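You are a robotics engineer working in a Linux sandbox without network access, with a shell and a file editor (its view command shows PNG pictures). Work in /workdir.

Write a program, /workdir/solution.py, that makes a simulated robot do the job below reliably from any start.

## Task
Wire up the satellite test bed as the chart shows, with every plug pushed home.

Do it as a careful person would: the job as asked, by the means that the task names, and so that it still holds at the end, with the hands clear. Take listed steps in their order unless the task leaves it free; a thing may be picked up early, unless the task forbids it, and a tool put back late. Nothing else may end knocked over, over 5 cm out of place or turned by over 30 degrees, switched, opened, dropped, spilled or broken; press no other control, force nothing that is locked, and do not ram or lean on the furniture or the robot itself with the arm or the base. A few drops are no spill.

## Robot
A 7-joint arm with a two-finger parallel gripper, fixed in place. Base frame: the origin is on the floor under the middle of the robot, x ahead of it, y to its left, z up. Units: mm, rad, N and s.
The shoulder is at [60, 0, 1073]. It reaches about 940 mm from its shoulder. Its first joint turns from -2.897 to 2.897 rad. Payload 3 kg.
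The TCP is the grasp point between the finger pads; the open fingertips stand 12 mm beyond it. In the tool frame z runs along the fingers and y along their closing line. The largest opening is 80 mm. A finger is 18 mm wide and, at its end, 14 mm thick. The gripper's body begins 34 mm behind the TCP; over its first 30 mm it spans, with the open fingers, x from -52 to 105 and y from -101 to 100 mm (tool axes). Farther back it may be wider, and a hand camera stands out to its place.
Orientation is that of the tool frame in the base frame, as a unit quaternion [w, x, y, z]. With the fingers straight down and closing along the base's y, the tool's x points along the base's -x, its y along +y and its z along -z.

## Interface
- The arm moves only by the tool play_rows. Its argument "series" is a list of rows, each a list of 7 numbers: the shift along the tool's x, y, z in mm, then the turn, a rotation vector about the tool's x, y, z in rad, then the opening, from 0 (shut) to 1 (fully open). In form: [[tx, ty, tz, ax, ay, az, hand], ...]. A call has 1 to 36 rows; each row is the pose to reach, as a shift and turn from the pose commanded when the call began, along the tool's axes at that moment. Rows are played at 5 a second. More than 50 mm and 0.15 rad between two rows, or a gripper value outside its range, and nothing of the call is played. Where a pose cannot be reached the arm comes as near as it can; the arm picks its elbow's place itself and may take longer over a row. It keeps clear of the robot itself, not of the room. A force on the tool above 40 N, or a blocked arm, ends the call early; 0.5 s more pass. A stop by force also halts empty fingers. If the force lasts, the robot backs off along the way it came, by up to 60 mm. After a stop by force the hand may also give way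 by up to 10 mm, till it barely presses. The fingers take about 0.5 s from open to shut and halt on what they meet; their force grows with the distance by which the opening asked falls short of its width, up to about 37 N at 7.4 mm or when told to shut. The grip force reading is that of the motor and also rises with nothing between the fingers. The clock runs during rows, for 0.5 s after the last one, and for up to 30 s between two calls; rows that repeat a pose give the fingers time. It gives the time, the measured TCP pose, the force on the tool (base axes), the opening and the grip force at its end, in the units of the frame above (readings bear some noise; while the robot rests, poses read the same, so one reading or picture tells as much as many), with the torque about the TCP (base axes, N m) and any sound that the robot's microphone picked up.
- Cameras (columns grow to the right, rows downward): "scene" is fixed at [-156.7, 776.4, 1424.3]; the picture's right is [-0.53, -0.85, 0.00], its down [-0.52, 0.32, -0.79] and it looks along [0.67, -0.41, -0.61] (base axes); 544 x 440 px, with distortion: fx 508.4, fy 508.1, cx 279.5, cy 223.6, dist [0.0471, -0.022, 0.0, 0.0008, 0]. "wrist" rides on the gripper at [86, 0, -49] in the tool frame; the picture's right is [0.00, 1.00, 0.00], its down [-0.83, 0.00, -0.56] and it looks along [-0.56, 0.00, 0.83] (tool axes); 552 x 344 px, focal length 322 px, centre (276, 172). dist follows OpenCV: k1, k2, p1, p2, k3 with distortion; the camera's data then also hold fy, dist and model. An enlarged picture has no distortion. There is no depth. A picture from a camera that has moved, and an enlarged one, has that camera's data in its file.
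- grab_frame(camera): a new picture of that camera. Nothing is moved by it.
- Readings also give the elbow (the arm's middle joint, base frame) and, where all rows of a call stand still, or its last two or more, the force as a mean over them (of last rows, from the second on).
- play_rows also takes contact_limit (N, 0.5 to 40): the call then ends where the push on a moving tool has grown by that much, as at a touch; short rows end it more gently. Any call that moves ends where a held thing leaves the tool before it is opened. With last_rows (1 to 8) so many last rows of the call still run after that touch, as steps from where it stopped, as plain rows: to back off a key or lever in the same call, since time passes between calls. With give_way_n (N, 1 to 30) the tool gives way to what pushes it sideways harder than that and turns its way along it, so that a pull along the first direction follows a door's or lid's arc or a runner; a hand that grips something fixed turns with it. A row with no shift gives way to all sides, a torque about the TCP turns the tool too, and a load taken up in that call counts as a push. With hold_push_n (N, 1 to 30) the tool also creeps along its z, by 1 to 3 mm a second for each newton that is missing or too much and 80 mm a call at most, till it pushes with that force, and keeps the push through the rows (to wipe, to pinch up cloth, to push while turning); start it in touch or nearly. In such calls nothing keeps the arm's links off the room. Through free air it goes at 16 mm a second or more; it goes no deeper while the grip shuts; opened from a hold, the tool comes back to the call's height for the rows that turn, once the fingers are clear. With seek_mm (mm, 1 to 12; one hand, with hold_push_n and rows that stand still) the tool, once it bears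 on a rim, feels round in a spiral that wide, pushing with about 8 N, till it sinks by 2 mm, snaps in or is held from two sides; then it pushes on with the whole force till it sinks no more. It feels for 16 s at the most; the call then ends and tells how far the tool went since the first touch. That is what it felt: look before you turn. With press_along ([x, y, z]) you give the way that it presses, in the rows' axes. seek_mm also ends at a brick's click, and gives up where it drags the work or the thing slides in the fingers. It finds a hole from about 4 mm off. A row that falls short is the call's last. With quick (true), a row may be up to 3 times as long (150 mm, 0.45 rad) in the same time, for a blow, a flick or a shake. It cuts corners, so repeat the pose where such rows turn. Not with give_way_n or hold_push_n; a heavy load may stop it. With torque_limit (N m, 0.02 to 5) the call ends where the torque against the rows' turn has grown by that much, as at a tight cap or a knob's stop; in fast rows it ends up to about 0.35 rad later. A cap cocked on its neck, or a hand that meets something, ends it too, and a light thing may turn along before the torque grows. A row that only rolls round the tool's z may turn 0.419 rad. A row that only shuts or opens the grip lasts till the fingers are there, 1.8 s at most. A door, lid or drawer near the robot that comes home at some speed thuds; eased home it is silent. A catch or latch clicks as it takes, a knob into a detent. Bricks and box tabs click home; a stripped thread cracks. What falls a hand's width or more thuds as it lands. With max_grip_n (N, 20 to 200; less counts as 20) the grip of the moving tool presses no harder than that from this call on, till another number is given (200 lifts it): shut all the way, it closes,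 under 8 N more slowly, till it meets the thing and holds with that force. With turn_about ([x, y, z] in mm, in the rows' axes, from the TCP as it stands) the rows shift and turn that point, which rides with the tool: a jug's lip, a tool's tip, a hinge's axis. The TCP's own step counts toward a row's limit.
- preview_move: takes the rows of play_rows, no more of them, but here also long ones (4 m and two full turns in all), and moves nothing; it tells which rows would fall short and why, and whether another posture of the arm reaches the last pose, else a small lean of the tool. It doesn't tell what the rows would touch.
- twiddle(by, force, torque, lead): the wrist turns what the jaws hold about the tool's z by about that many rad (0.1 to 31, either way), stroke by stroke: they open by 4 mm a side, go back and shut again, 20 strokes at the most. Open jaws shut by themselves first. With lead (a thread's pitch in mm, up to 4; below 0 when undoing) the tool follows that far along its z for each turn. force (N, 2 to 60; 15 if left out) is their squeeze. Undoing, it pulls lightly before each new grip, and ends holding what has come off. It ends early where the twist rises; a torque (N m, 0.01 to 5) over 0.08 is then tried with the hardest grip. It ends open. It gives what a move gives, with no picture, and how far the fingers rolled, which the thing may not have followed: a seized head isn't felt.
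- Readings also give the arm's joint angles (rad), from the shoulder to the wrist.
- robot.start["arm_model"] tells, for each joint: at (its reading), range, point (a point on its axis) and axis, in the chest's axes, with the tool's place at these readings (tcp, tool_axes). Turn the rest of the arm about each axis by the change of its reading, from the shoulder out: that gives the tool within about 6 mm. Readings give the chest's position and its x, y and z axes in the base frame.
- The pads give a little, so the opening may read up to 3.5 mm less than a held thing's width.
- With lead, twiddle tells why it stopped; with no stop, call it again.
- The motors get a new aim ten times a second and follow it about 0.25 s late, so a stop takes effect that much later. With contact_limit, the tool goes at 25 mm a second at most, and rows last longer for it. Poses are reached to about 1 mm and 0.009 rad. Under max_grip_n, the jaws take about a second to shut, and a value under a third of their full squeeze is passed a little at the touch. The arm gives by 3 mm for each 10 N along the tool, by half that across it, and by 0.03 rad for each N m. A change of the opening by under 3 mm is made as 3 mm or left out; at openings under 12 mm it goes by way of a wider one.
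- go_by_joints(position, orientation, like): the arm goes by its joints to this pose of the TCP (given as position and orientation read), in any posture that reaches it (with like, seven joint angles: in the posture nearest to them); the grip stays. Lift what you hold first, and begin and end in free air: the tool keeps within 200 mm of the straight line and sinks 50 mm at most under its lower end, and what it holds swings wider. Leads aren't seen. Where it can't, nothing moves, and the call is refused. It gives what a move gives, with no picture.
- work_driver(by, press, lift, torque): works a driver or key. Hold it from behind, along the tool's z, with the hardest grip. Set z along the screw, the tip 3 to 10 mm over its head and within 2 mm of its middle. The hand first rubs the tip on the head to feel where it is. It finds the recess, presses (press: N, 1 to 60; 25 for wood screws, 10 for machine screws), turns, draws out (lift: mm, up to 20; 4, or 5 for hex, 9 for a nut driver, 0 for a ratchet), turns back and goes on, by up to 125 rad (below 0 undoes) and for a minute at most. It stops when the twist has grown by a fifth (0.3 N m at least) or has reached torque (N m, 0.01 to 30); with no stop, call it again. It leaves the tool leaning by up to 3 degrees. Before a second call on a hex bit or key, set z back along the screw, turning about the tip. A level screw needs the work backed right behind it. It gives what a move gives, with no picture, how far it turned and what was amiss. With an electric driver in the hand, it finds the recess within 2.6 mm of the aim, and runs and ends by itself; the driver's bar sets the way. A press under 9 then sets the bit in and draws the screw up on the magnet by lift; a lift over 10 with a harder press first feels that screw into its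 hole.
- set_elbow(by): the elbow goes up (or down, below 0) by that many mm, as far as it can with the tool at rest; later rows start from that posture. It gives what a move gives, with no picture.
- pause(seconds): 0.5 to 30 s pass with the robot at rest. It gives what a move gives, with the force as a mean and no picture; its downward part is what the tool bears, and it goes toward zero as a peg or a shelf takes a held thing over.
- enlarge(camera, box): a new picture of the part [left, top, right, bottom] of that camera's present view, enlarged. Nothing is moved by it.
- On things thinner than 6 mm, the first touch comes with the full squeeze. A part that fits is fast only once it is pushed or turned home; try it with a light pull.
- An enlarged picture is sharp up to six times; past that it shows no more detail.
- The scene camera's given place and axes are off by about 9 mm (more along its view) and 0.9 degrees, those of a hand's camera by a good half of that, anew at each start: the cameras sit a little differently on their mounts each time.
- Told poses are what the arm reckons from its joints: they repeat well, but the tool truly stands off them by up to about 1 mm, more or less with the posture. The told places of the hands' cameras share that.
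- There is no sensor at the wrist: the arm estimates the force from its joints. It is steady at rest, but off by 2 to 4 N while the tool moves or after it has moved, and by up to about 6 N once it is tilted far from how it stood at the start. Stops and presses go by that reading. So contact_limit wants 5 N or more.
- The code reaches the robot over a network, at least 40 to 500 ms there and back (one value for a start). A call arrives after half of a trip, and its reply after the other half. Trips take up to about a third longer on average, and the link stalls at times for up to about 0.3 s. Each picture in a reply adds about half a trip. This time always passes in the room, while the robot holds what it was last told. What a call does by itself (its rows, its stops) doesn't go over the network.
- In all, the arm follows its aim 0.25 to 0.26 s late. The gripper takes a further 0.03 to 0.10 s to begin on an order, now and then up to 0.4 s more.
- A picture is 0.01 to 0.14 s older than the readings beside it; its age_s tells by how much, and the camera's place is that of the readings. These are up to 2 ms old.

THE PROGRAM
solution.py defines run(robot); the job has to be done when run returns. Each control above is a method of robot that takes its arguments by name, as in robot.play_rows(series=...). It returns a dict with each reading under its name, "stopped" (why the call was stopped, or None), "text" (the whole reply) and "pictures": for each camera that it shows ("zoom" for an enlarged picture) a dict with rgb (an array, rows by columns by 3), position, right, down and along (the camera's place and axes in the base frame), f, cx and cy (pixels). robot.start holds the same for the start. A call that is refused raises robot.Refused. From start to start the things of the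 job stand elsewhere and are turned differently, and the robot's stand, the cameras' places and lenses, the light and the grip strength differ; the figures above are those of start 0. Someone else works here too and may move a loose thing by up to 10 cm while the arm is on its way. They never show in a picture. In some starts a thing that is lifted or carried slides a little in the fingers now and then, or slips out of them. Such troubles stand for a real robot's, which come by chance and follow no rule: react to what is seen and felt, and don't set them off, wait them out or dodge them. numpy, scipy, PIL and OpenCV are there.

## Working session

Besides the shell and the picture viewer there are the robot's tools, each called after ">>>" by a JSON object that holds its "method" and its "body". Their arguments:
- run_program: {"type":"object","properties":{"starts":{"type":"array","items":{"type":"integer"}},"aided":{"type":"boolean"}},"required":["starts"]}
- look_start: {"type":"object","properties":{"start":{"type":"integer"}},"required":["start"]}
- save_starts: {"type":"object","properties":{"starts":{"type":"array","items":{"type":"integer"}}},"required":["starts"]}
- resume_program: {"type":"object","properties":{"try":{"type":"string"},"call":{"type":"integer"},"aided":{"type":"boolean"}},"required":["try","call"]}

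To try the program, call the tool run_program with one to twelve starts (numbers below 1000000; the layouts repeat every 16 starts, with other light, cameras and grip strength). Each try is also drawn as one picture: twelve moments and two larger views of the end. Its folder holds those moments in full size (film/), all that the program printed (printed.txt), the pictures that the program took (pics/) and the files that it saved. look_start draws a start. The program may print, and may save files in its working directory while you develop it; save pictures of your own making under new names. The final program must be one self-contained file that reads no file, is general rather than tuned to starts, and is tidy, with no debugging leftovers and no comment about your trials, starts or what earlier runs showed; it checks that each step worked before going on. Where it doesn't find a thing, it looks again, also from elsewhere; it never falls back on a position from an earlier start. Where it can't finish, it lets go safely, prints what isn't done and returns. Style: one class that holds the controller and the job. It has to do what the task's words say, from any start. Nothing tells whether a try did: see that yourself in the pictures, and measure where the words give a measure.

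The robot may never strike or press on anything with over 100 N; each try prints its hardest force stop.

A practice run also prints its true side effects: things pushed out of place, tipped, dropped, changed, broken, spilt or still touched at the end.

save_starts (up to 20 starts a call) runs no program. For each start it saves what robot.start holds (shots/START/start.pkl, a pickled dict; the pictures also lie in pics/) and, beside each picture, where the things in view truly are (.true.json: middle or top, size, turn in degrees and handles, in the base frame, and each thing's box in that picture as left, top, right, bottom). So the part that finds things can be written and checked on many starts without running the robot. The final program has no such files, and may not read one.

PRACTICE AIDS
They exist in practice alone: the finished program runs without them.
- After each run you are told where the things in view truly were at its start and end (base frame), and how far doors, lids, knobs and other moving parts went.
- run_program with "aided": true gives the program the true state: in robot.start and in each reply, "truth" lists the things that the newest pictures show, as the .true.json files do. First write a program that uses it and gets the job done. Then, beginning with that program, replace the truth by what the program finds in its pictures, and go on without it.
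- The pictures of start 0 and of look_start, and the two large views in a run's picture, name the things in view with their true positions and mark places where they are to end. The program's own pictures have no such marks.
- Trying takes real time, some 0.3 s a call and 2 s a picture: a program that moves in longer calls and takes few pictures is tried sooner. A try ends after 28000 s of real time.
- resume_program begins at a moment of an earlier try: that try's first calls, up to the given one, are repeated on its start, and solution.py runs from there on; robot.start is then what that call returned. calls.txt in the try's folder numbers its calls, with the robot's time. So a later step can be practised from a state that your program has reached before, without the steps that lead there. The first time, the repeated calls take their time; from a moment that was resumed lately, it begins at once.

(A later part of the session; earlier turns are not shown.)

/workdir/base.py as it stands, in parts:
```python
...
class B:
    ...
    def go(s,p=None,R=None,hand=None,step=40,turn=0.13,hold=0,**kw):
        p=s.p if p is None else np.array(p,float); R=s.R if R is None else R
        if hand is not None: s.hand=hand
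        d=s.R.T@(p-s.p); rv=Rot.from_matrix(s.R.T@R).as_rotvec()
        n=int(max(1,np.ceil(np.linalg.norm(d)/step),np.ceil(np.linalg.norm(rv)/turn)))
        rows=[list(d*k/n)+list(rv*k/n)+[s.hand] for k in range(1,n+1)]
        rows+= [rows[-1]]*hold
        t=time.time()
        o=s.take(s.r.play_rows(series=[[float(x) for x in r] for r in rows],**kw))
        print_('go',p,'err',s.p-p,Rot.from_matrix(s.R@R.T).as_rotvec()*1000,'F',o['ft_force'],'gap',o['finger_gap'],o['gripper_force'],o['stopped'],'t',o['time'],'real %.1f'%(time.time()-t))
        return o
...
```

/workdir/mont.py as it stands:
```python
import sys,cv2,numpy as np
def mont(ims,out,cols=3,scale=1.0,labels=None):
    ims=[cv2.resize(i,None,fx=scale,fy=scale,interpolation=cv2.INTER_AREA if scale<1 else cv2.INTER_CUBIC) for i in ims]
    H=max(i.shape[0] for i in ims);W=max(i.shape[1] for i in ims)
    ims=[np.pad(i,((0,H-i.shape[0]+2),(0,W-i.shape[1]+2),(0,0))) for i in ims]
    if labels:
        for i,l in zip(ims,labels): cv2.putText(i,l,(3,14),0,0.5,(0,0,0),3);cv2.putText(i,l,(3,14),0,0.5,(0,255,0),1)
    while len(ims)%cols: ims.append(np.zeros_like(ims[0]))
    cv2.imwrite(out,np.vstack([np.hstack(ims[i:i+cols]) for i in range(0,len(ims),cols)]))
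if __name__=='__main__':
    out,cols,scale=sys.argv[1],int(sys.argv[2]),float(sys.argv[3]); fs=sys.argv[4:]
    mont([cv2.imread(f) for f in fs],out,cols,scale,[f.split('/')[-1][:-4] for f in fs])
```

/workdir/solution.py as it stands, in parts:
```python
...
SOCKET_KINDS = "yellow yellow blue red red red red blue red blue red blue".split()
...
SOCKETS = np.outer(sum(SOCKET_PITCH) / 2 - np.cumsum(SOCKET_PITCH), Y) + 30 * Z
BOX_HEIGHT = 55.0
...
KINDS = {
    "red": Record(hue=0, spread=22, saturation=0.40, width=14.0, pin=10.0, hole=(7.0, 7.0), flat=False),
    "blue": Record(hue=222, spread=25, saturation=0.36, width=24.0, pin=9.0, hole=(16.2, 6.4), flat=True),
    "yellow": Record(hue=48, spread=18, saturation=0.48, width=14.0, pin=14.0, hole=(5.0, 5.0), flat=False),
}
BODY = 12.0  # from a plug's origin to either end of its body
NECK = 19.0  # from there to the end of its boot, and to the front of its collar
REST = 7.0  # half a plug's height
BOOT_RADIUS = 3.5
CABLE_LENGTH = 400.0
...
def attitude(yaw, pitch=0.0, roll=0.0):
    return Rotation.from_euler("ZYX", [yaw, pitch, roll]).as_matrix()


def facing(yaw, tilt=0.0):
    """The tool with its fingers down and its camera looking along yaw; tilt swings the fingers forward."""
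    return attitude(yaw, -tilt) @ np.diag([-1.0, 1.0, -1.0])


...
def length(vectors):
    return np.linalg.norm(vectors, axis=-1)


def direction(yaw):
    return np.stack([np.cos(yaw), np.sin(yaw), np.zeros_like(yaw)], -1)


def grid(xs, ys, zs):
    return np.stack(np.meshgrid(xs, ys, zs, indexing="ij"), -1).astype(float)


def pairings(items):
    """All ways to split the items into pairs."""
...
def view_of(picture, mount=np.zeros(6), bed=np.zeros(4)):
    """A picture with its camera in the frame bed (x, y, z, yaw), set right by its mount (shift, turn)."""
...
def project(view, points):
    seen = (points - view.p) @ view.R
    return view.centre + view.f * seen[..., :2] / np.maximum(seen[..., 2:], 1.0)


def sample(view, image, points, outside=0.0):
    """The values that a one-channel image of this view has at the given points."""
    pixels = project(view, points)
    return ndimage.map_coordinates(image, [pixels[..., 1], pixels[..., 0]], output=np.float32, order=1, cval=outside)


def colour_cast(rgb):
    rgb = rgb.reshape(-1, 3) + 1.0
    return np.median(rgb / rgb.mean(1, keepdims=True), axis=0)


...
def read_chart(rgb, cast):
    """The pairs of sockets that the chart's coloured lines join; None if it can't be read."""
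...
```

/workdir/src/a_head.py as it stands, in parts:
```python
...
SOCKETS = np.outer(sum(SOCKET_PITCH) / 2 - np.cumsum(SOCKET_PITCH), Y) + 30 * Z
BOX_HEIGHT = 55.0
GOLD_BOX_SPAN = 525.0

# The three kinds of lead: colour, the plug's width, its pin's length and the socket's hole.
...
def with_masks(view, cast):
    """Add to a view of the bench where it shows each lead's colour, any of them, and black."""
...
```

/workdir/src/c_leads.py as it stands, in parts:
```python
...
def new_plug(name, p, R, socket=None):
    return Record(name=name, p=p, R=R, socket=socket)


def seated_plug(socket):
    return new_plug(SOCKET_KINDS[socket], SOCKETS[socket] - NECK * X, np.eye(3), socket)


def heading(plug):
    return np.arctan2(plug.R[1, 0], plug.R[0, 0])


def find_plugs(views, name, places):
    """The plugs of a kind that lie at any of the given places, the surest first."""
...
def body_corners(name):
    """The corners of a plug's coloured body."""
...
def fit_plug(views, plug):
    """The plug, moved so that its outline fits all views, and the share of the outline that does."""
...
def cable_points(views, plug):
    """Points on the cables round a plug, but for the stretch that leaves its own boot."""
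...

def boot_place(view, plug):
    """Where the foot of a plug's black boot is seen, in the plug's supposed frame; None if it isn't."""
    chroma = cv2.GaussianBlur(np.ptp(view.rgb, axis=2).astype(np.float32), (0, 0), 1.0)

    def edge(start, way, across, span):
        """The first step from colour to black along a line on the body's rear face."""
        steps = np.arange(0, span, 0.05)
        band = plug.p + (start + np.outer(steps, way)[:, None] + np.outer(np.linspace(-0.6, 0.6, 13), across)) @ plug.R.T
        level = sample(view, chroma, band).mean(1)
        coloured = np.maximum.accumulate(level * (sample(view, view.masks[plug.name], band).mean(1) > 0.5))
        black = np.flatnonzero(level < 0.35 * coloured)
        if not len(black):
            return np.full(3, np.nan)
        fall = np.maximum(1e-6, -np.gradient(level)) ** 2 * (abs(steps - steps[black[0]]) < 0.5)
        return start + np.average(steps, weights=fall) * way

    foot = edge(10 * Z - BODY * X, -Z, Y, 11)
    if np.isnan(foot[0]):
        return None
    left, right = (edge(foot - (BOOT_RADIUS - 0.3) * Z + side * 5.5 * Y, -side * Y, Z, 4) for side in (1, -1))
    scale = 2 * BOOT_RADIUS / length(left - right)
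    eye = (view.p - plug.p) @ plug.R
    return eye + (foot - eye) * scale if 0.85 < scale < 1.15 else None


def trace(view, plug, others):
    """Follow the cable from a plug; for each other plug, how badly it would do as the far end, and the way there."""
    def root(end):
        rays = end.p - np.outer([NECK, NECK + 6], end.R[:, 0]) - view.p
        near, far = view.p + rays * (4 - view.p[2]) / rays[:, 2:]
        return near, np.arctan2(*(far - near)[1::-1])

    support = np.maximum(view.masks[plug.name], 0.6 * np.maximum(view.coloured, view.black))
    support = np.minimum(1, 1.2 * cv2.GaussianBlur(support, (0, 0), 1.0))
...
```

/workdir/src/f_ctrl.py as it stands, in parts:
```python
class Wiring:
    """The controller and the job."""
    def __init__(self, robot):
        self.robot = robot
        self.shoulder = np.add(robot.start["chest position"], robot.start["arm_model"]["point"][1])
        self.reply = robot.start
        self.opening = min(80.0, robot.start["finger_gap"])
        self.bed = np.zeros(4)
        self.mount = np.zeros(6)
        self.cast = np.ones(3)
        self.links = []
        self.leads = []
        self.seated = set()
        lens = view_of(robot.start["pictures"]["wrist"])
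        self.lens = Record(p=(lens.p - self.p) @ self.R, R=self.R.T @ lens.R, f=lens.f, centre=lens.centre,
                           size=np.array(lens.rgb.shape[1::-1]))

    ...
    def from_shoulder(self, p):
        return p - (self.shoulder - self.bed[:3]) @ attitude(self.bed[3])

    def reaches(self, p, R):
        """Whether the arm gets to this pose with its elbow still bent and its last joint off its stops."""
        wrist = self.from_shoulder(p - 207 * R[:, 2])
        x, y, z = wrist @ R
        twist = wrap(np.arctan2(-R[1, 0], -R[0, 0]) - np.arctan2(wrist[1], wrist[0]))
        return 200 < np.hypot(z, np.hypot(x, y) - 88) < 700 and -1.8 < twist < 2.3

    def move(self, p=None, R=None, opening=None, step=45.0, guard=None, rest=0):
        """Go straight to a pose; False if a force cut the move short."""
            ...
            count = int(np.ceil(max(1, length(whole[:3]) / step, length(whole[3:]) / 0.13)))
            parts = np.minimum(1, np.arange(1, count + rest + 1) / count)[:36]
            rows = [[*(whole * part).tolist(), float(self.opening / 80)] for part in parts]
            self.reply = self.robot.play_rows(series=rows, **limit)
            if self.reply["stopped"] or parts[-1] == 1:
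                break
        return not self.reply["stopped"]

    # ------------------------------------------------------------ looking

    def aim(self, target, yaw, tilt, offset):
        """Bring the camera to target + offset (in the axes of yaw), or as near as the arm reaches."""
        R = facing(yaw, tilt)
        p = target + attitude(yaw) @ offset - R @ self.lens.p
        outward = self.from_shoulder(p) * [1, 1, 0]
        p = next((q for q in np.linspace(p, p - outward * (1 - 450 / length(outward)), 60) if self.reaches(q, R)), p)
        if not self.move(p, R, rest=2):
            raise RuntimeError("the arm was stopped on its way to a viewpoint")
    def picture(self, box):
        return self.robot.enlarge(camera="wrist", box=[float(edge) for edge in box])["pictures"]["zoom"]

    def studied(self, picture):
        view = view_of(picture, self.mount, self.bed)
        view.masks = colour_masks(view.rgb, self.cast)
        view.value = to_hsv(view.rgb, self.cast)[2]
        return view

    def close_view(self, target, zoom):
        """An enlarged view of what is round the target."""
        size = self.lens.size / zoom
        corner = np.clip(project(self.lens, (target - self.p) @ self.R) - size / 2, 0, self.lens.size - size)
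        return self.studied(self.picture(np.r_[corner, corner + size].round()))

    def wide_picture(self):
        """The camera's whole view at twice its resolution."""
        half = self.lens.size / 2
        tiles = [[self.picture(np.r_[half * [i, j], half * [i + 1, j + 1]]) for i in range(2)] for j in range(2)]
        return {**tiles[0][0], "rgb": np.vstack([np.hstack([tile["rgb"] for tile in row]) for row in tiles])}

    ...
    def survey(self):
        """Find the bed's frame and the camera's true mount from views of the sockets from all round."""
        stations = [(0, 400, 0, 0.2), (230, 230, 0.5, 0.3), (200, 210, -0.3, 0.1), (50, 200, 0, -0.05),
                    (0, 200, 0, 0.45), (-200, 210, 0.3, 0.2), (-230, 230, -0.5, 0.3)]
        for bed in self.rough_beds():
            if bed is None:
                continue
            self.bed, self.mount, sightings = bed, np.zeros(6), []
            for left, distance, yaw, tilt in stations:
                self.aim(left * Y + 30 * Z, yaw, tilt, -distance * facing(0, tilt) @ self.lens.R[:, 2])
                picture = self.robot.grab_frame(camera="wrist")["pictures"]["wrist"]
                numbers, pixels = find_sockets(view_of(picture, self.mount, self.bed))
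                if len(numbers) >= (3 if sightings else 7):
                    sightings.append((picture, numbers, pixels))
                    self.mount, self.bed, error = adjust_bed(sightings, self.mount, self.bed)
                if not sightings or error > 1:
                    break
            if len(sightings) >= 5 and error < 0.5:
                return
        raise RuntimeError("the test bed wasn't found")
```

```bash
cd /workdir && cat > src/d_plan.py <<'EOF'
# ---------------------------------------------------------------- planning

def pair_up(view, plugs, earlier):
    """Join plugs of one kind into leads by their cables and by how the leads lay before; also the worst misfit."""
    traces = [trace(view, plug, plugs) for plug in plugs]

    def traced(i, j):
        return min(traces[i][j], traces[j][i], key=lambda found: found[0])

    def misfit(i, j):
        moved = min((min(length(plugs[i].p - a.p), 150) + min(length(plugs[j].p - b.p), 150)
                     for lead in earlier for a, b in itertools.permutations(lead.plugs)),
                    default=length(plugs[i].p - plugs[j].p) + 100 * length(plugs[i].R[:, 0] - plugs[j].R[:, 0]))
        return traced(i, j)[0] + moved / 20

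    pairs = min(pairings(list(range(len(plugs)))), key=lambda pairs: sum(misfit(*pair) for pair in pairs))
    leads = []
    for i, j in pairs:
        doubt, cable = traced(i, j)
        leads.append(Record(plugs=[plugs[i], plugs[j]], doubt=doubt,
                            cable=likely_cable(plugs[i], plugs[j]) if cable is None else cable))
    return leads


def likely_cable(a, b):
    """Roughly the curve that the cable takes between two plugs."""
    t = np.linspace(0, 1, 70)[:, None]
    blend = t * t * (3 - 2 * t)
    chord = (1 - blend) * (a.p - NECK * a.R[:, 0]) + blend * (b.p - NECK * b.R[:, 0])
    curves = chord - np.arange(0, 900, 20)[:, None, None] * t * (1 - t) * ((1 - t) * a.R[:, 0] + t * b.R[:, 0])
    return curves[abs(length(np.diff(curves, axis=1)).sum(1) - CABLE_LENGTH).argmin()]


def spine(plug):
    return plug.p + np.outer(np.linspace(-BODY, NECK + 4, 8), plug.R[:, 0])


def finger_room(plug, points):
    """How far the nearest of the points is, seen from above, from where the fingers go to take the plug."""
    local = abs((points - plug.p) @ attitude(heading(plug)))[:, :2]
    return length(np.maximum(0, local - [11, KINDS[plug.name].width / 2 + 19])).min(initial=999.0)


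def next_step(leads, links, setbacks):
    """The plug to put in next and its socket: the start of the order that buries the fewest plugs under cables."""
    plugs = [plug for lead in leads for plug in lead.plugs]
    now = tuple(plug.socket for plug in plugs)
    partner = dict(links + [link[::-1] for link in links])

    @functools.cache
    def hindrance(k, first, sockets):
        ends = [plugs[first + i] if socket is None else seated_plug(socket) for i, socket in enumerate(sockets)]
        known = sockets == now[first:first + 2]
        cable = leads[first // 2].cable if known else likely_cable(*ends)
        if k // 2 == first // 2:
            cable = cable[8:-8]
        cost = 1.5 * np.exp(-(finger_room(plugs[k], cable) / (6 if known else 22)) ** 2)
        for end in ends:
            if end is not plugs[k] and finger_room(plugs[k], spine(end)) < KINDS[end.name].width / 2 + 6:
                cost += 1.5 if end.socket is None else 5
        return cost

    @functools.cache
    def effort(k, socket, first):
        plug, mate = plugs[k], plugs[k ^ 1]
        way = length(plug.p - SOCKETS[socket])
        if not first:
            return way / 500
        aside = abs(mate.p[1] - SOCKETS[socket, 1])
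        dragged = max(0, length(mate.p - SOCKETS[socket]) - 280) / 60
        crossed = (mate.p - plug.p) @ (plug.R + mate.R)[:, 1] * (socket - partner[socket]) < 0
        return way / 500 + dragged ** 2 + 1.5 * crossed + aside / (300 if mate.p[0] > -85 else 1000)

    beam = {now: (0.0, ())}
    for _ in range(now.count(None)):
        following = {}
        for state, (spent, steps) in beam.items():
            for k in (k for k, socket in enumerate(state) if socket is None):
                first = state[k ^ 1] is None
                free = [s for s in partner if SOCKET_KINDS[s] == plugs[k].name and not {s, partner[s]} & set(state)]
                cost = spent + sum(hindrance(k, i, state[i:i + 2]) for i in range(0, len(state), 2))
                cost += 0 if steps else 0.7 * setbacks(plugs[k])
                for socket in free if first else [partner[state[k ^ 1]]]:
                    after = state[:k] + (socket,) + state[k + 1:]
                    option = (cost + effort(k, socket, first), steps + ((k, socket),))
                    following[after] = min(option, following.get(after, option))
        beam = dict(sorted(following.items(), key=lambda item: item[1])[:1500])
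    k, socket = min(beam.values())[1][0]
    return plugs[k], socket


def hand_points(opening):
    """Points on the underside of the fingers, the hand and its camera, in the tool's frame."""
    fingers = [[x, side * (opening / 2 + y), z] for side in (-1, 1) for x in (-9, 0, 9)
               for y, z in [(0, 12), (7, 12), (14, 12), (18, 0), (22, -12), (26, -24)]]
    rest = [grid([-17, 17], np.linspace(-101, 101, 13), [-34]), grid([-52], [-12, 12], [-47]),
            grid([91], [-12, 0, 12], [-34])]
    return np.vstack([fingers] + [part.reshape(-1, 3) for part in rest])


def collides(points, plugs):
    """Whether any point is in the bench, in or behind the boxes, or in or under one of the plugs."""
    x, _, z = points.T
    if ((z < 0.5) | (x > -2.5) & (z < BOX_HEIGHT + 3) | (x > 55)).any():
        return True
    for plug in plugs:
        along, aside, up = ((points - plug.p) @ plug.R).T
        kind = KINDS[plug.name]
        half = np.where((along < -BODY - 2) | (along > NECK + 2), kind.hole[0] / 2, kind.width / 2)
        if ((along > -NECK - 3) & (along < NECK + kind.pin + 3) & (abs(aside) < half + 3) & (up < REST + 2)).any():
            return True
    return False


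@functools.cache
def grip_styles(name):
    """Ways to take a plug, the plainest first.

    The fingers come down entry mm off their place on the plug's axis and slide there, which pushes a cable off the
    plug; with a raised floor they stay above cables on the bench.  A makeshift grip only serves to move the plug.
    """
    flat, styles = KINDS[name].flat, []
    for tilt, along, floor, roll, skew, play, entry in itertools.product(
            (0, 0.1, 0.2, 0.28, 0.35), (0, 3, -3, 6, -8, 11), (1.2, 4.6), (0, 0.12, -0.12),
            (0, 0.3, -0.3, 0.6, -0.6, np.pi), (4, 2.5), (0, 12, -12, 22, -22, 34, -34, 46, -46)):
        makeshift = bool(skew or abs(along) > 6 or (roll if flat else floor > 2 and (tilt > 0.1 or roll)))
        cost = (tilt + 0.06 * abs(along) + 0.8 * (floor > 2) + 4 * abs(roll) + min(abs(skew), 0.5) + 0.3 * (play < 4)
                + 0.5 * (entry > 0) + 0.7 * (entry < 0) + 0.01 * abs(entry) + 3 * makeshift)
        opening = KINDS[name].width * abs(np.cos(skew)) + (24 + 2 * abs(entry)) * abs(np.sin(skew)) + 2 * play
        if opening < 60:
            styles.append(Record(cost=cost, turn=attitude(skew, 0, roll) @ facing(0, tilt), along=along, floor=floor,
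                                 opening=opening, entry=entry, makeshift=makeshift, tilt=tilt))
    return sorted(styles, key=lambda style: style.cost)


def choose_grip(plug, socket, cables, others, reaches, tried):
    """The best way to take a plug among these cables and other plugs, unlike those tried on it; None if none."""
    best, axis = None, direction(heading(plug))
    for style in grip_styles(plug.name):
        if best and style.cost >= best.cost:
            break
        R = (attitude(heading(plug)) if style.makeshift else plug.R) @ style.turn
        hand = hand_points(style.opening) @ R.T
        pinch = plug.p + style.along * plug.R[:, 0]
        depth = max(3.0, (pinch[2] + hand[:, 2].min() - style.floor) / R[2, 2])
        p = pinch - depth * R[:, 2]
        entry = p + style.entry * axis + bool(style.entry) * (4.6 - style.floor) * Z

        def in_the_way(tcp, points):
            x, y, z = ((points - tcp) @ R).T
            return np.sum((abs(x) < 10.5) & (abs(y) < style.opening / 2 + 14.5) & (z < 12 + 3 * (tcp is p) * (style.floor < 2)))

        blocked = in_the_way(p, cables)
        cost = style.cost + blocked / 100
        if style.entry:
            blocked = in_the_way(entry, cables) + in_the_way(p, cables[cables[:, 2] < 4.6]) / 3
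        makeshift = style.makeshift or not reaches(SOCKETS[socket] - 15 * X + 6 * Z, facing(0, style.tilt))
        cost += (min(blocked, 5) + blocked / 20 + 3 * (makeshift - style.makeshift) + max(0, depth - 10.5)
                 + sum(4 * np.exp(-(length(entry - old.entry) + length(p - old.p)) / 15) for old in tried))
        if (not best or cost < best.cost) and reaches(p, R) and reaches(entry, R) and not collides(
                np.vstack([tcp + hand for tcp in np.linspace(p, entry, 4)]), others):
            best = Record(cost=cost, p=p, R=R, entry=entry, opening=style.opening, makeshift=makeshift, style=style)
    return best


# ---------------------------------------------------------------- the robot

EOF
python - <<'EOF'
s=open('/workdir/src/f_ctrl.py').read()
a=s.index('    def studied('); b=s.index('    def close_view(')
s=s[:a]+'''    def studied(self, picture):
        return with_masks(view_of(picture, self.mount, self.bed), self.cast)

'''+s[b:]
s=s.replace("        self.seated = set()\n","        self.seated = set()\n        self.failed = []\n        self.held = None\n")
s=s.replace('''    # ------------------------------------------------------------ looking
''','''    def settle(self, target, R, point=np.zeros(3), within=(0.8, 0.8, 0.4)):
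        """Nudge the tool until a point of it stands on the target."""
        for _ in range(6):
            error = target - self.p - self.R @ point
            if (abs(error) < within).all():
                return
            self.move(target - R @ point - 0.3 * error, R, step=5, rest=1)

    # ------------------------------------------------------------ looking
''')
s=s.replace('''            if len(sightings) >= 5 and error < 0.5:
''','''            if len(sightings) >= 5 and error < 0.5:
                self.cast = colour_cast(np.vstack([picture["rgb"][:120] for picture, _, _ in sightings]))
''')
open('/workdir/src/f_ctrl.py','w').write(s)
s=open('/workdir/src/d_plan.py').read()
s=s.replace('def hand_points','@functools.cache\ndef hand_points')
open('/workdir/src/d_plan.py','w').write(s)
EOF
cat > src/g_job.py <<'EOF'
    def read_links(self):
        """Read the chart from one place after another until two readings agree."""
        readings = []
        for tilt, back, left in itertools.product((0.72, 0.6), (270, 340), (40, -40, 160, -160)):
            self.aim(left * Y, 0, tilt, [-back, 0, 245])
            self.links = read_chart(self.wide_picture()["rgb"], self.cast)
            if self.links and self.links in readings:
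                return
            readings.append(self.links)
        raise RuntimeError("the chart couldn't be read")

    # ------------------------------------------------------------ finding the leads

    def look_over(self):
        """Find all plugs, seated or lying, and which two belong to each lead."""
        stations = [(0, 620), (220, 520), (-220, 520), (0, 350), (300, 330), (-300, 330)]
        places = grid(np.arange(-340, -8, 2), np.arange(-620, 620, 2), [REST]).reshape(-1, 3)
        lying, overview = [], None
        for left, height in stations:
            self.aim(left * Y, 0, -0.3, [-280, 0, height])
            view = self.studied(self.wide_picture())
            overview = overview or view
            seated = [plug for plug in map(seated_plug, sorted(self.seated))
                      if sample(overview, overview.masks[plug.name], spine(plug)[:5]).mean() > 0.25]
            clear = np.ones(len(places), bool)
            for plug in seated:
                behind = view.p + (plug.p - view.p) * (view.p[2] - REST) / (view.p[2] - plug.p[2])
                clear &= length(places - behind) > 14
            for name in KINDS:
                for plug in find_plugs([view], name, places[clear]):
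                    known = [other for other in seated + lying if other.name == name]
                    if len(known) < SOCKET_KINDS.count(name) and all(length(plug.p - k.p) > 13 for k in known):
                        lying.append(plug)
            if len(seated + lying) == len(SOCKETS):
                self.seated = {plug.socket for plug in seated}
                self.leads = [lead for name in KINDS for lead in pair_up(
                    overview, [plug for plug in seated + lying if plug.name == name],
                    [lead for lead in self.leads if lead.plugs[0].name == name])]
                return
        raise RuntimeError("not all plugs were found")

    def inspect(self, plug):
        """The exact pose of a plug and the cables round it, from three sides; None if it isn't there any more."""
        yaw, views = np.clip(heading(plug), -0.8, 0.8), []
        for offset in ([-55, 85, 165], [-55, -85, 165], [-135, 0, 150]):
            self.aim(plug.p, yaw, 0.1, offset)
            views.append(self.close_view(plug.p + 8 * Z, 1.4))
        near = plug.p + grid(np.arange(-14, 15, 2), np.arange(-14, 15, 2), [0, 4, 8]).reshape(-1, 3)
        fits = [fit_plug(views, found) for found in find_plugs(views, plug.name, near)]
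        fits = [found for found, share in fits if share > 0.4]
        if not fits:
            return None, None
        found = min(fits, key=lambda found: length(found.p - plug.p))
        if abs(found.p[2] - REST) < 0.9 and found.R[2, 2] > np.cos(0.03):
            found.R = attitude(heading(found))
        return found, cable_points(views, found)

    def still_there(self, plug):
        view = self.close_view(plug.p, 1.4)
        seen, share = fit_plug([view], plug)
        return share > 0.3 and length(np.cross(seen.p - plug.p, plug.p - view.p)) < 2 * length(plug.p - view.p)

    def others(self, plug):
        return [other for lead in self.leads for other in lead.plugs if other is not plug]

    def tried_on(self, plug):
        return [attempt for attempt in self.failed if length(attempt.plug.p - plug.p) < 15]

    # ------------------------------------------------------------ handling a plug

    def in_hand(self):
        return new_plug(self.held.name, self.p + self.R @ self.held.p, self.R @ self.held.R)

    def held_boot(self):
        plug = self.in_hand()
        return boot_place(self.close_view(plug.p, 4.3), plug)

    def gap_fits(self):
        return abs(self.reply["finger_gap"] + 1.0 - KINDS[self.held.name].width) < 0.9

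    def take(self, plug, grip, cables):
        """Grip a lying plug and draw it out from under the cables; False if the fingers didn't get it."""
        above = grip.entry - 60 * grip.R[:, 2]
        self.move(above + 30 * Z, grip.R, grip.opening)
        self.move(above, grip.R, step=20, rest=2)
        if not self.still_there(plug):
            return False
        for p in (grip.entry + Z, grip.p + (grip.entry[2] - grip.p[2]) * Z, grip.p):
            if length(p - self.p) > 2.5 and not self.move(p, grip.R, step=5, guard=8):
                self.move(self.p - 60 * self.R[:, 2], step=15)
                return False
        self.settle(grip.p, grip.R)
        self.move(opening=0, rest=3)
        centre, axis = (plug.p - self.p) @ self.R, plug.R[:, 0] @ self.R
        self.held = Record(name=plug.name, p=centre * [1, 0, 1], R=facing(0, np.arctan2(axis[2], -axis[0])).T,
                           height=self.p[2] + REST - max(REST, plug.p[2]), boot=None)
        if self.reply["finger_gap"] < 5:
            self.let_go()
            return False
        if self.gap_fits() and not grip.makeshift:
            self.held.boot = self.held_boot()
        along, aside, up = ((cables - plug.p) @ plug.R).T
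        tip = NECK + KINDS[plug.name].pin
        ploughed_forward = (grip.p - grip.entry) @ plug.R[:, 0] > 5
        if ((abs(aside) < 8) & (up > 0) & (along < tip + 3) & (along > (-NECK if ploughed_forward else 5))).any():
            self.move(self.p + 3 * Z - (tip - 4) * direction(heading(plug)), step=5, guard=8)
        return True

    def carry(self, p, R):
        """Take the held plug to above this pose of the tool, clear of the seated plugs; False if the lead snags."""
        start, end = (np.r_[min(q[0], -70), q[1], 70] for q in (self.p, p))
        return (self.move(np.r_[self.p[:2], 45], step=5, guard=10) and self.move(start, step=5, guard=10)
                and self.move(end, R, step=20, guard=10))

    def holds_well(self):
        """Whether the plug sits in the fingers as when it was taken; a slide along its own axis is allowed for."""
        boot = self.held_boot() if self.held.boot is not None and self.gap_fits() else None
        if boot is None:
            return False
        forward, _, up = boot - self.held.boot
        if abs(up) > 0.55 or not -7 < self.held.p @ self.held.R[:, 0] + forward < 8:
            return False
        if abs(forward) > 0.8:
            self.held.p += forward * self.held.R[:, 0]
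            self.held.boot = boot - forward * X
        return True

    def let_go(self):
        self.move(opening=min(80, max(self.reply["finger_gap"], KINDS[self.held.name].width) + 8), rest=2)
        self.held = None
        self.move(self.p - 20 * self.R[:, 2], step=7)
        self.move(self.p + 70 * Z - 15 * X, step=25)

    def put_down(self, plug):
        """Lay the held plug on a free part of the bench, pointing at the boxes as far as the wrist allows."""
        held, others = self.in_hand(), self.others(plug)
        lead = next(lead for lead in self.leads if any(end is plug for end in lead.plugs))
        mate = next(end for end in lead.plugs if end is not plug)
        clutter = np.vstack([other.cable for other in self.leads if other is not lead] + list(map(spine, others)))
        hand = hand_points(KINDS[plug.name].width + 8) @ self.R.T
        height = max(self.held.height + 0.5, 1.5 - hand[:, 2].min())
        options = []
        for x, aside, yaw in itertools.product(range(-190, -70, 12), range(-144, 145, 12), (0, 0.4, -0.4, 1.2, -1.2, 2, -2)):
            laid = new_plug(plug.name, np.array([x, held.p[1] + aside, REST]), attitude(yaw))
            cost = (max(0, 20 - finger_room(laid, clutter)) / 4 + length(laid.p - held.p) / 100 + 2 * abs(yaw)
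                    + max(0, length(laid.p - mate.p) - 280) / 10 + max(0, abs(laid.p[1]) - 400) / 10)
            turn = attitude(yaw - heading(held))
            options.append((cost, np.r_[(laid.p + turn @ (self.p - held.p))[:2], height], turn))
        p, turn = next(((p, turn) for _, p, turn in sorted(options, key=lambda option: option[0])
                        if self.reaches(p, turn @ self.R) and not collides(p + hand @ turn.T, others)),
                       (np.r_[self.p[:2], height], np.eye(3)))
        if self.reply["finger_gap"] > 2:
            self.carry(p, turn @ self.R)
            self.move(np.r_[self.p[:2], height], step=5, guard=7)
        plug.p = self.in_hand().p
        self.let_go()

    def push(self, distance, force, speed):
        """Push toward the boxes until that force is met, then ease off; True if a plug snapped home."""
        unloaded = np.array(self.reply["ft_force"])
        self.move(self.p + (distance + force / 3) * X, step=speed / 5, guard=force)
        heard = str(self.reply.get("heard"))
        load = (unloaded - self.reply["ft_force"]) @ direction(self.bed[3])
        if load > 6:
            self.move(self.p - (load - 3) / 3.3 * X)
        return "snap" in heard + str(self.reply.get("heard"))

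    def insert(self, socket):
        """Push the held plug into a socket; False if it couldn't be brought into the hole."""
        pin, R = KINDS[self.held.name].pin, self.held.R.T

        def short():
            return -NECK - self.in_hand().p[0]

        for left, up in ((0, 0), (0, 1.2), (0, -1.2), (1.4, 0), (-1.4, 0), (0, 2.4), (0, -2.4)):
            if not self.holds_well():
                break
            tip = self.held.p + (NECK + pin) * self.held.R[:, 0]
            before = SOCKETS[socket] + [-4, left, up]
            if self.p[2] > 50 and not self.move(before - R @ tip - 8 * X, R, step=5, guard=10):
                break
            self.move(before - R @ tip, R, step=4, guard=8)
            self.settle(before, R, tip, (1.5, 0.45, 0.45))
            if self.push(short() - 4, 7, 6):
                return True
            if short() < 12:
                if self.push(short(), 18, 7) or self.push(short(), 30, 7):
                    return True
                if self.holds_well() and short() < pin - 3:
                    return True
            self.move(self.p - (pin + 5 - short()) * X, step=2)
        self.move(self.p - 15 * X, step=5)
        return False

    def stands_out(self, socket):
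        """By how much the plug in a socket is short of home; nan if there is none."""
        plug = seated_plug(socket)
        self.aim(plug.p, 0, 0.1, [-85, 0, 150])
        return -BODY - black_edge(self.close_view(plug.p, 3), plug, BOOT_RADIUS * Z - 4 * X, -X, Y, 26)[0]

    def press_home(self, socket, out):
        """Push a plug on by its rear face, with the fingers astride its boot."""
        rear = SOCKETS[socket] - (NECK + BODY + out + 3) * X - 3 * Z
        R = next((facing(0, tilt) for tilt in (0, 0.1, 0.2) if self.reaches(rear + 15 * X, facing(0, tilt))), facing(0, 0.3))
        p = rear - R @ [-9, 0, 12]
        self.move(p + 45 * Z, R, opening=24, step=25)
        if self.move(p, R, step=5, guard=8):
            self.settle(p, R)
            self.move(opening=9, rest=3)
            self.push(out + 3, 32, 7)
            self.move(self.p - 3 * X, opening=24, rest=2)
        self.move(self.p + 80 * Z, step=20)

    def secure(self, socket):
        """See that the plug in a socket is home, and press it on if it isn't; True if nothing had to be done."""
        for attempt in range(3):
            out = self.stands_out(socket)
            if out < 1.2:
                return attempt == 0
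            if not np.isnan(out):
                self.press_home(socket, out)
        if np.isnan(out):
            self.seated.discard(socket)
        return False

    def connect(self, plug, socket):
        """One attempt at bringing a lying plug into its socket."""
        exact, cables = self.inspect(plug)
        tried = [attempt.grip for attempt in self.tried_on(plug) if attempt.grip]
        grip = exact and choose_grip(exact, socket, cables, self.others(plug), self.reaches, tried)
        if grip and self.take(exact, grip, cables):
            R = self.held.R.T
            if self.held.boot is not None and self.carry(SOCKETS[socket] - R @ self.held.p, R) and self.insert(socket):
                self.let_go()
                self.seated.add(socket)
                plug.p = seated_plug(socket).p
                self.secure(socket)
                return
            self.put_down(plug)
        self.failed.append(Record(plug=exact or plug, grip=grip))

    # ------------------------------------------------------------ the job

    def wire(self):
        self.survey()
        self.read_links()
        for _ in range(50):
            self.look_over()
            if len(self.seated) < len(SOCKETS):
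                self.connect(*next_step(self.leads, self.links, lambda plug: len(self.tried_on(plug))))
            elif all([self.secure(socket) for socket in range(len(SOCKETS))]):
                return
        raise RuntimeError("too many attempts failed")

    def work(self):
        try:
            self.wire()
            print("The test bed is wired as the chart shows, with every plug home.")
        except (RuntimeError, self.robot.Refused) as trouble:
            empty = [socket + 1 for socket in range(len(SOCKETS)) if socket not in self.seated]
            print(f"Not finished: {trouble}. Sockets without a plug, counted from the left: {empty}.")
        self.move(self.p + 60 * Z - 60 * X)


def run(robot):
    Wiring(robot).work()
EOF
python - <<'EOF'
s=open('/workdir/src/c_leads.py').read()
a=s.index('def boot_place('); b=s.index('def trace(')
s=s[:a]+'''def black_edge(view, plug, start, way, across, span):
    """The first step from the plug's colour to black along a line in the plug's frame; nan if there is none."""
    steps = np.arange(0, span, 0.05)
    band = start + np.outer(steps, way)[:, None] + np.outer(np.linspace(-0.6, 0.6, 13), across)
    band = plug.p + band @ plug.R.T
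    chroma = sample(view, cv2.GaussianBlur(np.ptp(view.rgb, axis=2).astype(np.float32), (0, 0), 1.0), band).mean(1)
    coloured = np.maximum.accumulate(chroma * (sample(view, view.masks[plug.name], band).mean(1) > 0.5))
    black = np.flatnonzero(chroma < 0.3 * coloured)
    if not len(black):
        return np.full(3, np.nan)
    fall = np.maximum(1e-6, -np.gradient(chroma)) ** 2 * (abs(steps - steps[black[0]]) < 0.5)
    return start + np.average(steps, weights=fall) * way


def boot_place(view, plug):
    """Where the foot of a held plug's black boot is seen, in the plug's supposed frame; None if it isn't."""
    foot = black_edge(view, plug, 10 * Z - BODY * X, -Z, Y, 11)
    if np.isnan(foot[0]):
        return None
    left, right = (black_edge(view, plug, foot - (BOOT_RADIUS - 0.3) * Z + side * 5.5 * Y, -side * Y, Z, 4)
                   for side in (1, -1))
    scale = 2 * BOOT_RADIUS / length(left - right)
    eye = (view.p - plug.p) @ plug.R
    return eye + (foot - eye) * scale if 0.85 < scale < 1.15 else None


'''+s[b:]
open('/workdir/src/c_leads.py','w').write(s)
EOF
cat > dev_tail.py <<'EOF'


# ================= development logging (not part of the final program)
import pickle, time, traceback
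np.set_printoptions(precision=1, suppress=True, linewidth=200, legacy='1.25')
_S = Record(f=None, n=0, w=None, t0=time.time(), pics=[])
def _log(*a):
    if _S.f is None: _S.f = open('dbg.txt', 'w')
    print('%5.0f' % (_S.w.reply['time'] if _S.w else 0), *a, file=_S.f, flush=True)
def _pl(p):
    if p is None: return 'None'
    e = np.degrees(Rotation.from_matrix(p.R).as_euler('ZYX'))
    return '%s#%d' % (p.name[0], p.socket) if getattr(p, 'socket', None) is not None else '%s(%.0f,%.0f,%.1f|%.0f,%.1f,%.1f)' % (p.name[0], *p.p, *e)
def _wrap(name, after=None, before=None):
    f = getattr(Wiring, name)
    def g(self, *a, **k):
        _S.w = self
        if before: before(self, *a, **k)
        r = f(self, *a, **k)
        if after: after(self, r, *a, **k)
        return r
    setattr(Wiring, name, g)
def _dump(tag, w, **k):
    pics = [{**p, 'rgb': cv2.imencode('.png', np.asarray(p['rgb']))[1]} for p in _S.pics]
    pickle.dump(dict(bed=w.bed, mount=w.mount, cast=w.cast, pics=pics, leads=w.leads, seated=w.seated, links=w.links,
                     failed=w.failed, shoulder=w.shoulder, lens=w.lens, call=_S.calls, **k), open('%02d_%s.pkl' % (_S.n, tag), 'wb'))
def _clear(w, *a, **k): _S.pics = []
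def _studied(w, v, pic): _S.pics.append(pic); _S.view = v
def _over0(w): _S.n += 1; _S.pics = []; _dump('state', w); _log('== cycle', _S.n, 'call', _S.calls, 'real %.0f' % (time.time() - _S.t0))
def _over(w, r):
    _dump('over', w); v = view_of(_S.pics[0], w.mount, w.bed); im = v.rgb[:, :, ::-1].copy()
    for i, l in enumerate(w.leads):
        for u in project(v, l.cable)[::2]: cv2.circle(im, tuple(np.int32(u.round())), 1, [(255,255,255),(0,0,0),(0,255,0)][i % 3], -1)
        for p in l.plugs: cv2.putText(im, str(i), tuple(np.int32(project(v, p.p)) + [10, 0]), 0, 0.5, (0, 255, 0), 2)
    cv2.imwrite('%02d_over.png' % _S.n, im[20:480, 40:-40])
    _log('views', len(_S.pics), 'doubt', [round(l.doubt) for l in w.leads], 'minscore %.2f' % min([getattr(p, 'score', 9) for l in w.leads for p in l.plugs]))
def _insp(w, r, plug):
    _dump('insp', w, plug=plug, result=r); ims = []
    for pic in _S.pics:
        v = view_of(pic, w.mount, w.bed); im = v.rgb[:, :, ::-1].copy(); ims.append(im)
        if r[0] is not None:
            for u in project(v, r[1]): cv2.circle(im, tuple(np.int32(u.round())), 1, (0, 255, 0), -1)
            cv2.polylines(im, [cv2.convexHull(np.int32(project(v, r[0].p + body_corners(plug.name) @ r[0].R.T).round()))], True, (255, 255, 255))
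    cv2.imwrite('%02d_insp.png' % _S.n, np.hstack(ims)); _log(' inspect', _pl(r[0]), r[1] is not None and len(r[1]))
def _move(w, r, p=None, R=None, *a, **k):
    o = w.reply
    if not r and not _S.pushing or o.get('heard') and not _S.pushing:
        _log('  ! move', 'to', p, 'at', w.p, k, str(o['stopped'])[:110], 'heard', o.get('heard'), 'F', o['ft_force'], 'gap', o['finger_gap'])
def _boot(w, r):
    _S.k = getattr(_S, 'k', 0) + 1; cv2.imwrite('%02d_hand%03d.png' % (_S.n, _S.k), _S.view.rgb[:, :, ::-1])
    _log('  boot', r if r is None else r.round(2).tolist(), 'gap', w.reply['finger_gap'], w.reply['gripper_force'])
def _push0(w, *a): _S.pushing = True; _S.p0 = w.in_hand() if w.held else None
def _push(w, r, *a):
    _S.pushing = False
    def tip(h): t = h.p + (NECK + KINDS[h.name].pin) * h.R[:, 0]; return t - SOCKETS[abs(SOCKETS[:, 1] - t[1]).argmin()] - KINDS[h.name].pin * X
    _log('  push', a[1], 'SNAP' if r else '-', *([tip(_S.p0), tip(w.in_hand())] if w.held else [w.p]))
def _out(w, r, s):
    _log('  out', s, '%.2f' % r)
    if not r < 1: cv2.imwrite('%02d_out%d.png' % (_S.n, s), _S.view.rgb[:, :, ::-1])
_S.pushing = False; _S.calls = 0
_wrap('studied', _studied); _wrap('look_over', _over, _over0); _wrap('inspect', _insp, _clear); _wrap('move', _move)
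_wrap('held_boot', _boot); _wrap('push', _push, _push0); _wrap('stands_out', _out)
_wrap('survey', lambda w, r: _log('bed', w.bed, w.mount * [1, 1, 1, 1e3, 1e3, 1e3], w.cast * 100))
_wrap('read_links', lambda w, r: _log('links', w.links))
_wrap('connect', None, lambda w, p, s: _log(' connect', _pl(p), '->', s))
for _n in ('still_there', 'take', 'carry', 'holds_well', 'insert'):
    _wrap(_n, lambda w, r, *a, _n=_n, **k: r or _log('  ! FAILED', _n, 'gap', w.reply['finger_gap']))
for _n in ('put_down', 'press_home'):
    _wrap(_n, lambda w, r, *a, _n=_n, **k: _log('  !', _n, w.p))
_cg = choose_grip
def choose_grip(*a):
    t = time.time(); g = _cg(*a)
    _log(' grip', g and ('cost %.1f' % g.cost, 'MAKESHIFT' * g.makeshift, ' '.join('%s=%.3g' % (k, v) for k, v in vars(g.style).items() if k not in ('turn', 'cost', 'makeshift') and v)), '%.1fs' % (time.time() - t))
    return g
class _Count:
    def __init__(s, r): s.r = r
    def __getattr__(s, k):
        if k not in ('start', 'Refused'): _S.calls += 1
        return getattr(s.r, k)
def run(robot):
    try:
        if _RESUME:
            D = pickle.loads(_RESUME); w = Wiring.__new__(Wiring); w.robot = _Count(robot); w.reply = robot.pause(seconds=0.5); w.opening = 30; w.held = None
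            for k in ('bed', 'mount', 'cast', 'leads', 'seated', 'links', 'failed', 'shoulder', 'lens'): setattr(w, k, D[k])
            _S.calls = D['call'] + 1; w.failed = []; w.survey = w.read_links = lambda: None
        else: w = Wiring(_Count(robot))
        w.work()
        _log('END cycles', _S.n, 'real %.0f' % (time.time() - _S.t0), [[p.socket for p in l.plugs] for l in w.leads])
    except Exception:
        _log(traceback.format_exc()); print(traceback.format_exc()[-600:])
    _dump('last', _S.w)
EOF
cat > mk.py <<'EOF'
import sys,glob,pickle
core=''.join(open(f).read() for f in sorted(glob.glob('/workdir/src/*.py')))
open('/workdir/core.py','w').write(core)
if sys.argv[1:]==['final']: out=core
else:
    R=open(sys.argv[1],'rb').read() if sys.argv[1:] else None
    if R: print('resume at call',pickle.loads(R)['call'])
    out=core+open('/workdir/dev_tail.py').read()+'_RESUME=%r\n'%R
open('/workdir/solution.py','w').write(out)
EOF
python mk.py && cat > t4.py <<'EOF'
from core import *
import pickle,time
np.set_printoptions(precision=1,suppress=True,linewidth=200,legacy='1.25')
links=[(3, 4), (5, 8), (6, 10), (2, 7), (9, 11), (0, 1)]
for s in (3,10,12,0):
    D=pickle.load(open(f'runs/008_start{s}/D.pkl','rb')); rgb=D['over']['rgb']
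    cast=colour_cast(rgb[:400]); t=time.time(); v=with_masks(view_of(D['over'],D['mount'],D['bed']),cast)
    places=grid(np.arange(-330,-8,2),np.arange(-560,560,2),[REST]).reshape(-1,3)
    leads=[l for n in KINDS for l in pair_up(v,find_plugs([v],n,places),[])]; t1=time.time()
    p,so=next_step(leads,links,lambda p:0); print([round(l.doubt) for l in leads],p.name,p.p,so,'%.1f %.1f'%(t1-t,time.time()-t1))
    w=Wiring.__new__(Wiring); w.bed=D['bed']; w.shoulder=np.array([60,0,1073.])
    print([next((t for t in (0,.1,.2,.28,.35) if w.reaches(S-15*X+6*Z,facing(0,t))),None) for S in SOCKETS])
    for k,p,yaw,pics in D['close']:
        V=[with_masks(view_of(x,D['mount'],D['bed']),cast) for x in pics]
        P=find_plugs(V,k,(p*[1,1,0]+grid(np.arange(-14,15,2),np.arange(-14,15,2),[7,11,15])).reshape(-1,3))
        q,sh=fit_plug(V,P[0]); C=cable_points(V,q); t=time.time()
        g=choose_grip(q,5,C,[o for l in leads for o in l.plugs if length(o.p-q.p)>10],w.reaches,[])
        if g.cost>0.3: print(' ',k,'%.1f'%g.cost,{k:round(v,2) for k,v in vars(g.style).items() if k!='turn'},'%.1fs'%(time.time()-t))
EOF
python t4.py
```

```text
[2, 2, 2, 6, 3, 2] red [-168. -212.    7.] 10 3.5 1.2
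[0, 0, 0, 0, 0, 0, 0, 0, 0, 0, 0.1, 0.28]
  yellow 0.3 {'cost': 0.35, 'along': 0, 'floor': 1.2, 'opening': 22.0, 'entry': 0, 'makeshift': 0, 'tilt': 0.35} 0.5s
  blue 1.2 {'cost': 0.84, 'along': 0, 'floor': 1.2, 'opening': 32.0, 'entry': 34, 'makeshift': 0, 'tilt': 0} 0.4s
  red 0.4 {'cost': 0.36, 'along': 6, 'floor': 1.2, 'opening': 22.0, 'entry': 0, 'makeshift': 0, 'tilt': 0} 0.0s
[2, 3, 4, 2, 3, 2] yellow [-118.  186.    7.] 1 3.4 1.2
[0, 0, 0, 0, 0, 0, 0, 0, 0, 0, 0, 0]
[2, 2, 2, 3, 2, 2] red [-62. -52.   7.] 6 3.2 1.3
[0, 0, 0, 0, 0, 0, 0, 0, 0, 0, 0.2, None]
  red 3.7 {'cost': 3.68, 'along': -3, 'floor': 1.2, 'opening': 33.11, 'entry': 0, 'makeshift': 1, 'tilt': 0} 0.2s
  yellow 0.6 {'cost': 0.58, 'along': 0, 'floor': 1.2, 'opening': 22.0, 'entry': 0, 'makeshift': 0, 'tilt': 0.1} 0.0s
[2, 2, 2, 2, 2, 2] red [-130. -154.    7.] 6 3.0 1.2
[0, 0, 0, 0, 0, 0, 0, 0, 0, 0, 0, 0.1]
  red 0.5 {'cost': 0.48, 'along': 0, 'floor': 1.2, 'opening': 22.0, 'entry': 0, 'makeshift': 0, 'tilt': 0} 0.0s
  red 0.8 {'cost': 0.62, 'along': 0, 'floor': 1.2, 'opening': 22.0, 'entry': 12, 'makeshift': 0, 'tilt': 0} 0.0s
  red 0.5 {'cost': 0.48, 'along': 0, 'floor': 1.2, 'opening': 22.0, 'entry': 0, 'makeshift': 0, 'tilt': 0} 0.0s
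```

```bash
cd /workdir && cat > t5.py <<'EOF'
from core import *
import pickle
from mont import mont
np.set_printoptions(precision=1,suppress=True,linewidth=200,legacy='1.25')
D=pickle.load(open(f'runs/008_start12/D.pkl','rb')); v=view_of(D['over'],D['mount'],D['bed'])
ims=[]
for z in (55,3):
    P=grid(np.arange(110,-60,-1),np.arange(450,-450,-1),[z])[:,:,0]
    im=np.dstack([sample(v,v.rgb[:,:,c].astype(np.float32),P) for c in (2,1,0)]).astype(np.uint8)
    for y in (-400,-375,-350,350,375,400): cv2.line(im,(450-y,0),(450-y,200),(0,255,0),1)
    for x in (0,60): cv2.line(im,(0,110-x),(900,110-x),(0,255,0),1)
    ims.append(im)
mont(ims,'v/a.png',1,1.3)
w=Wiring.__new__(Wiring); w.bed=D['bed']; w.shoulder=np.array([60,0,1073.])
for t in (0.2,0.28,0.35,0.4,0.45):
    R=facing(0,t); p=SOCKETS[11]-19*X-8*R[:,2]; x,y,z=w.from_shoulder(p-207*R[:,2])@R; print(t,np.hypot(z,np.hypot(x,y)-88))
    import kin; A=attitude(w.bed[3]); print(kin.ik(w.bed[:3]+A@p,A@R))
EOF
python t5.py
```

```text
0.2 716.3417801086462
(array([ 0.2 ,  1.36,  0.  ,  0.65,  0.13,  0.96, -0.65]), 4.260736272315307e-13)
0.28 705.2681654233219
(array([ 0.2 ,  1.26,  0.  ,  0.86,  0.22,  0.79, -0.72]), 1.357427342202236e-13)
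0.35 696.4586028980704
(array([ 0.2 ,  1.22,  0.  ,  0.97,  0.31,  0.68, -0.8 ]), 2.57031854301949e-13)
0.4 690.696469663759
(array([ 0.2 ,  1.2 ,  0.  ,  1.02,  0.38,  0.62, -0.86]), 2.621961552736601e-12)
0.45 685.3913750805058
(array([ 0.2 ,  1.18,  0.  ,  1.07,  0.47,  0.56, -0.94]), 3.725324551970881e-13)
```

View /workdir/v/a.png

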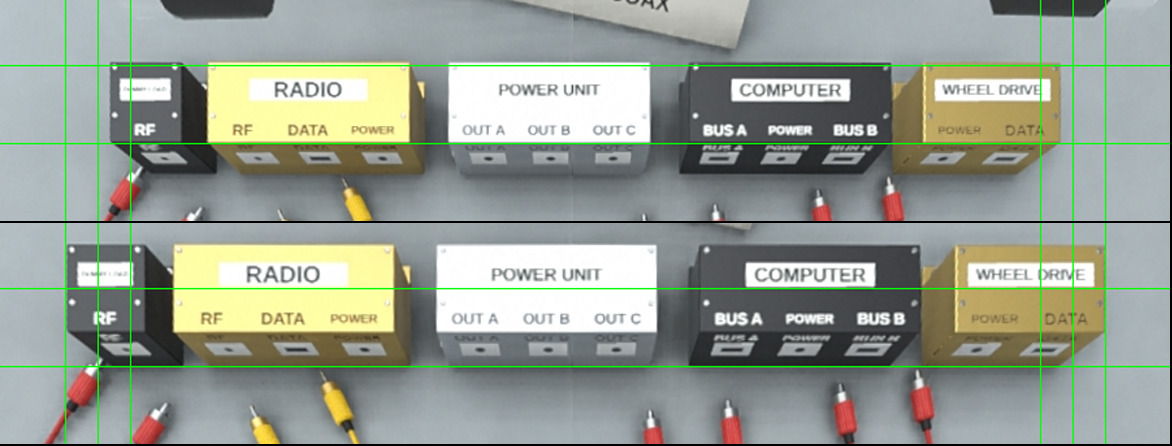

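```bash
cd /workdir && cat > ed.py <<'EOF'
import glob
def rep(a,b,n=1):
    hits=[f for f in glob.glob('/workdir/src/*.py') if a in open(f).read()]
    assert len(hits)==1,(a,hits)
    s=open(hits[0]).read(); assert s.count(a)==n,(a,s.count(a)); open(hits[0],'w').write(s.replace(a,b))
def between(a,b,new):
    hits=[f for f in glob.glob('/workdir/src/*.py') if a in open(f).read()]
    assert len(hits)==1,(a,hits)
    s=open(hits[0]).read(); i=s.index(a); j=s.index(b,i) if b else len(s); open(hits[0],'w').write(s[:i]+new+s[j:])
EOF
python - <<'EOF'
from ed import *
rep("BOX_HEIGHT = 55.0\n","BOX_HEIGHT = 55.0\nROW_END = 365.0\n")
rep('''    x, _, z = points.T
    if ((z < 0.5) | (x > -2.5) & (z < BOX_HEIGHT + 3) | (x > 55)).any():''','''    x, y, z = points.T
    if ((z < 0.5) | (abs(y) < ROW_END + 4) & ((x > -2.5) & (z < BOX_HEIGHT + 3) | (x > 60))).any():''')
rep("< 700 and","< 704 and")
rep("np.arange(-340, -8, 2), np.arange(-620, 620, 2), [REST]).reshape(-1, 3)\n","np.arange(-340, 100, 2), np.arange(-620, 620, 2), [REST]).reshape(-1, 3)\n        places = places[(places[:, 0] < -6) | (abs(places[:, 1]) > ROW_END)]\n")
rep("SOCKETS[socket] - 15 * X + 6 * Z","SOCKETS[socket] - NECK * X + 6 * Z")
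EOF
python mk.py
```

```text
(no output)
```

>>> {"method": "run_program", "body": {"starts": [3]}}

```text
start 3: the program ran to its end; ended at 1153 s after 779 calls; force stops 1, the hardest at 66 N; side effects: none; picture: runs/009_start3/film.png
truly, at the start (base frame, mm): yellow coax lead middle [601.0, 19.0, 748.0]; yellow coax plug middle [692.0, 101.0, 747.0], turned -63.0 degrees; yellow coax plug middle [719.0, 48.0, 747.0], turned -63.0 degrees; red power lead middle [514.0, 252.0, 743.0]; red power plug middle [635.0, 249.0, 747.0], turned -106.0 degrees; red power plug middle [618.0, 191.0, 747.0], turned -106.0 degrees; red power lead middle [619.0, -196.0, 743.0]; red power plug middle [735.0, -164.0, 747.0], turned -88.0 degrees; red power plug middle [737.0, -224.0, 747.0], turned -89.0 degrees; red power lead middle [504.0, -246.0, 744.0]; red power plug middle [624.0, -267.0, 747.0], turned -113.0 degrees; red power plug middle [601.0, -313.0, 747.0], turned -112.0 degrees; blue data lead middle [534.0, 2.0, 743.0]; blue data plug middle [655.0, -5.0, 747.0], turned -108.0 degrees; blue data plug middle [636.0, -62.0, 747.0], turned -108.0 degrees; blue data lead middle [466.0, -412.0, 741.0]
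truly, at the end (base frame, mm): yellow coax lead middle [656.0, 162.0, 758.0]; yellow coax plug middle [753.0, 240.0, 770.0], turned -90.0 degrees; yellow coax plug middle [753.0, 165.0, 770.0], turned -90.0 degrees; red power lead middle [635.0, 19.0, 753.0]; red power plug middle [751.0, 65.0, 770.0], turned -90.0 degrees; red power plug middle [751.0, -20.0, 770.0], turned -90.0 degrees; red power lead middle [639.0, -168.0, 752.0]; red power plug middle [751.0, -70.0, 770.0], turned -90.0 degrees; red power plug middle [751.0, -255.0, 770.0], turned -90.0 degrees; red power lead middle [649.0, -256.0, 756.0]; red power plug middle [750.0, -121.0, 770.0], turned -88.0 degrees; red power plug middle [750.0, -385.0, 770.0], turned -91.0 degrees; blue data lead middle [666.0, -45.0, 758.0]; blue data plug middle [751.0, 115.0, 770.0], turned -90.0 degrees; blue data plug middle [750.0, -205.0, 770.0], turned -91.0 degrees; blue data lead middle [635.0, -367.0, 753.0]
The test bed is wired as the chart shows, with every plug home.
```

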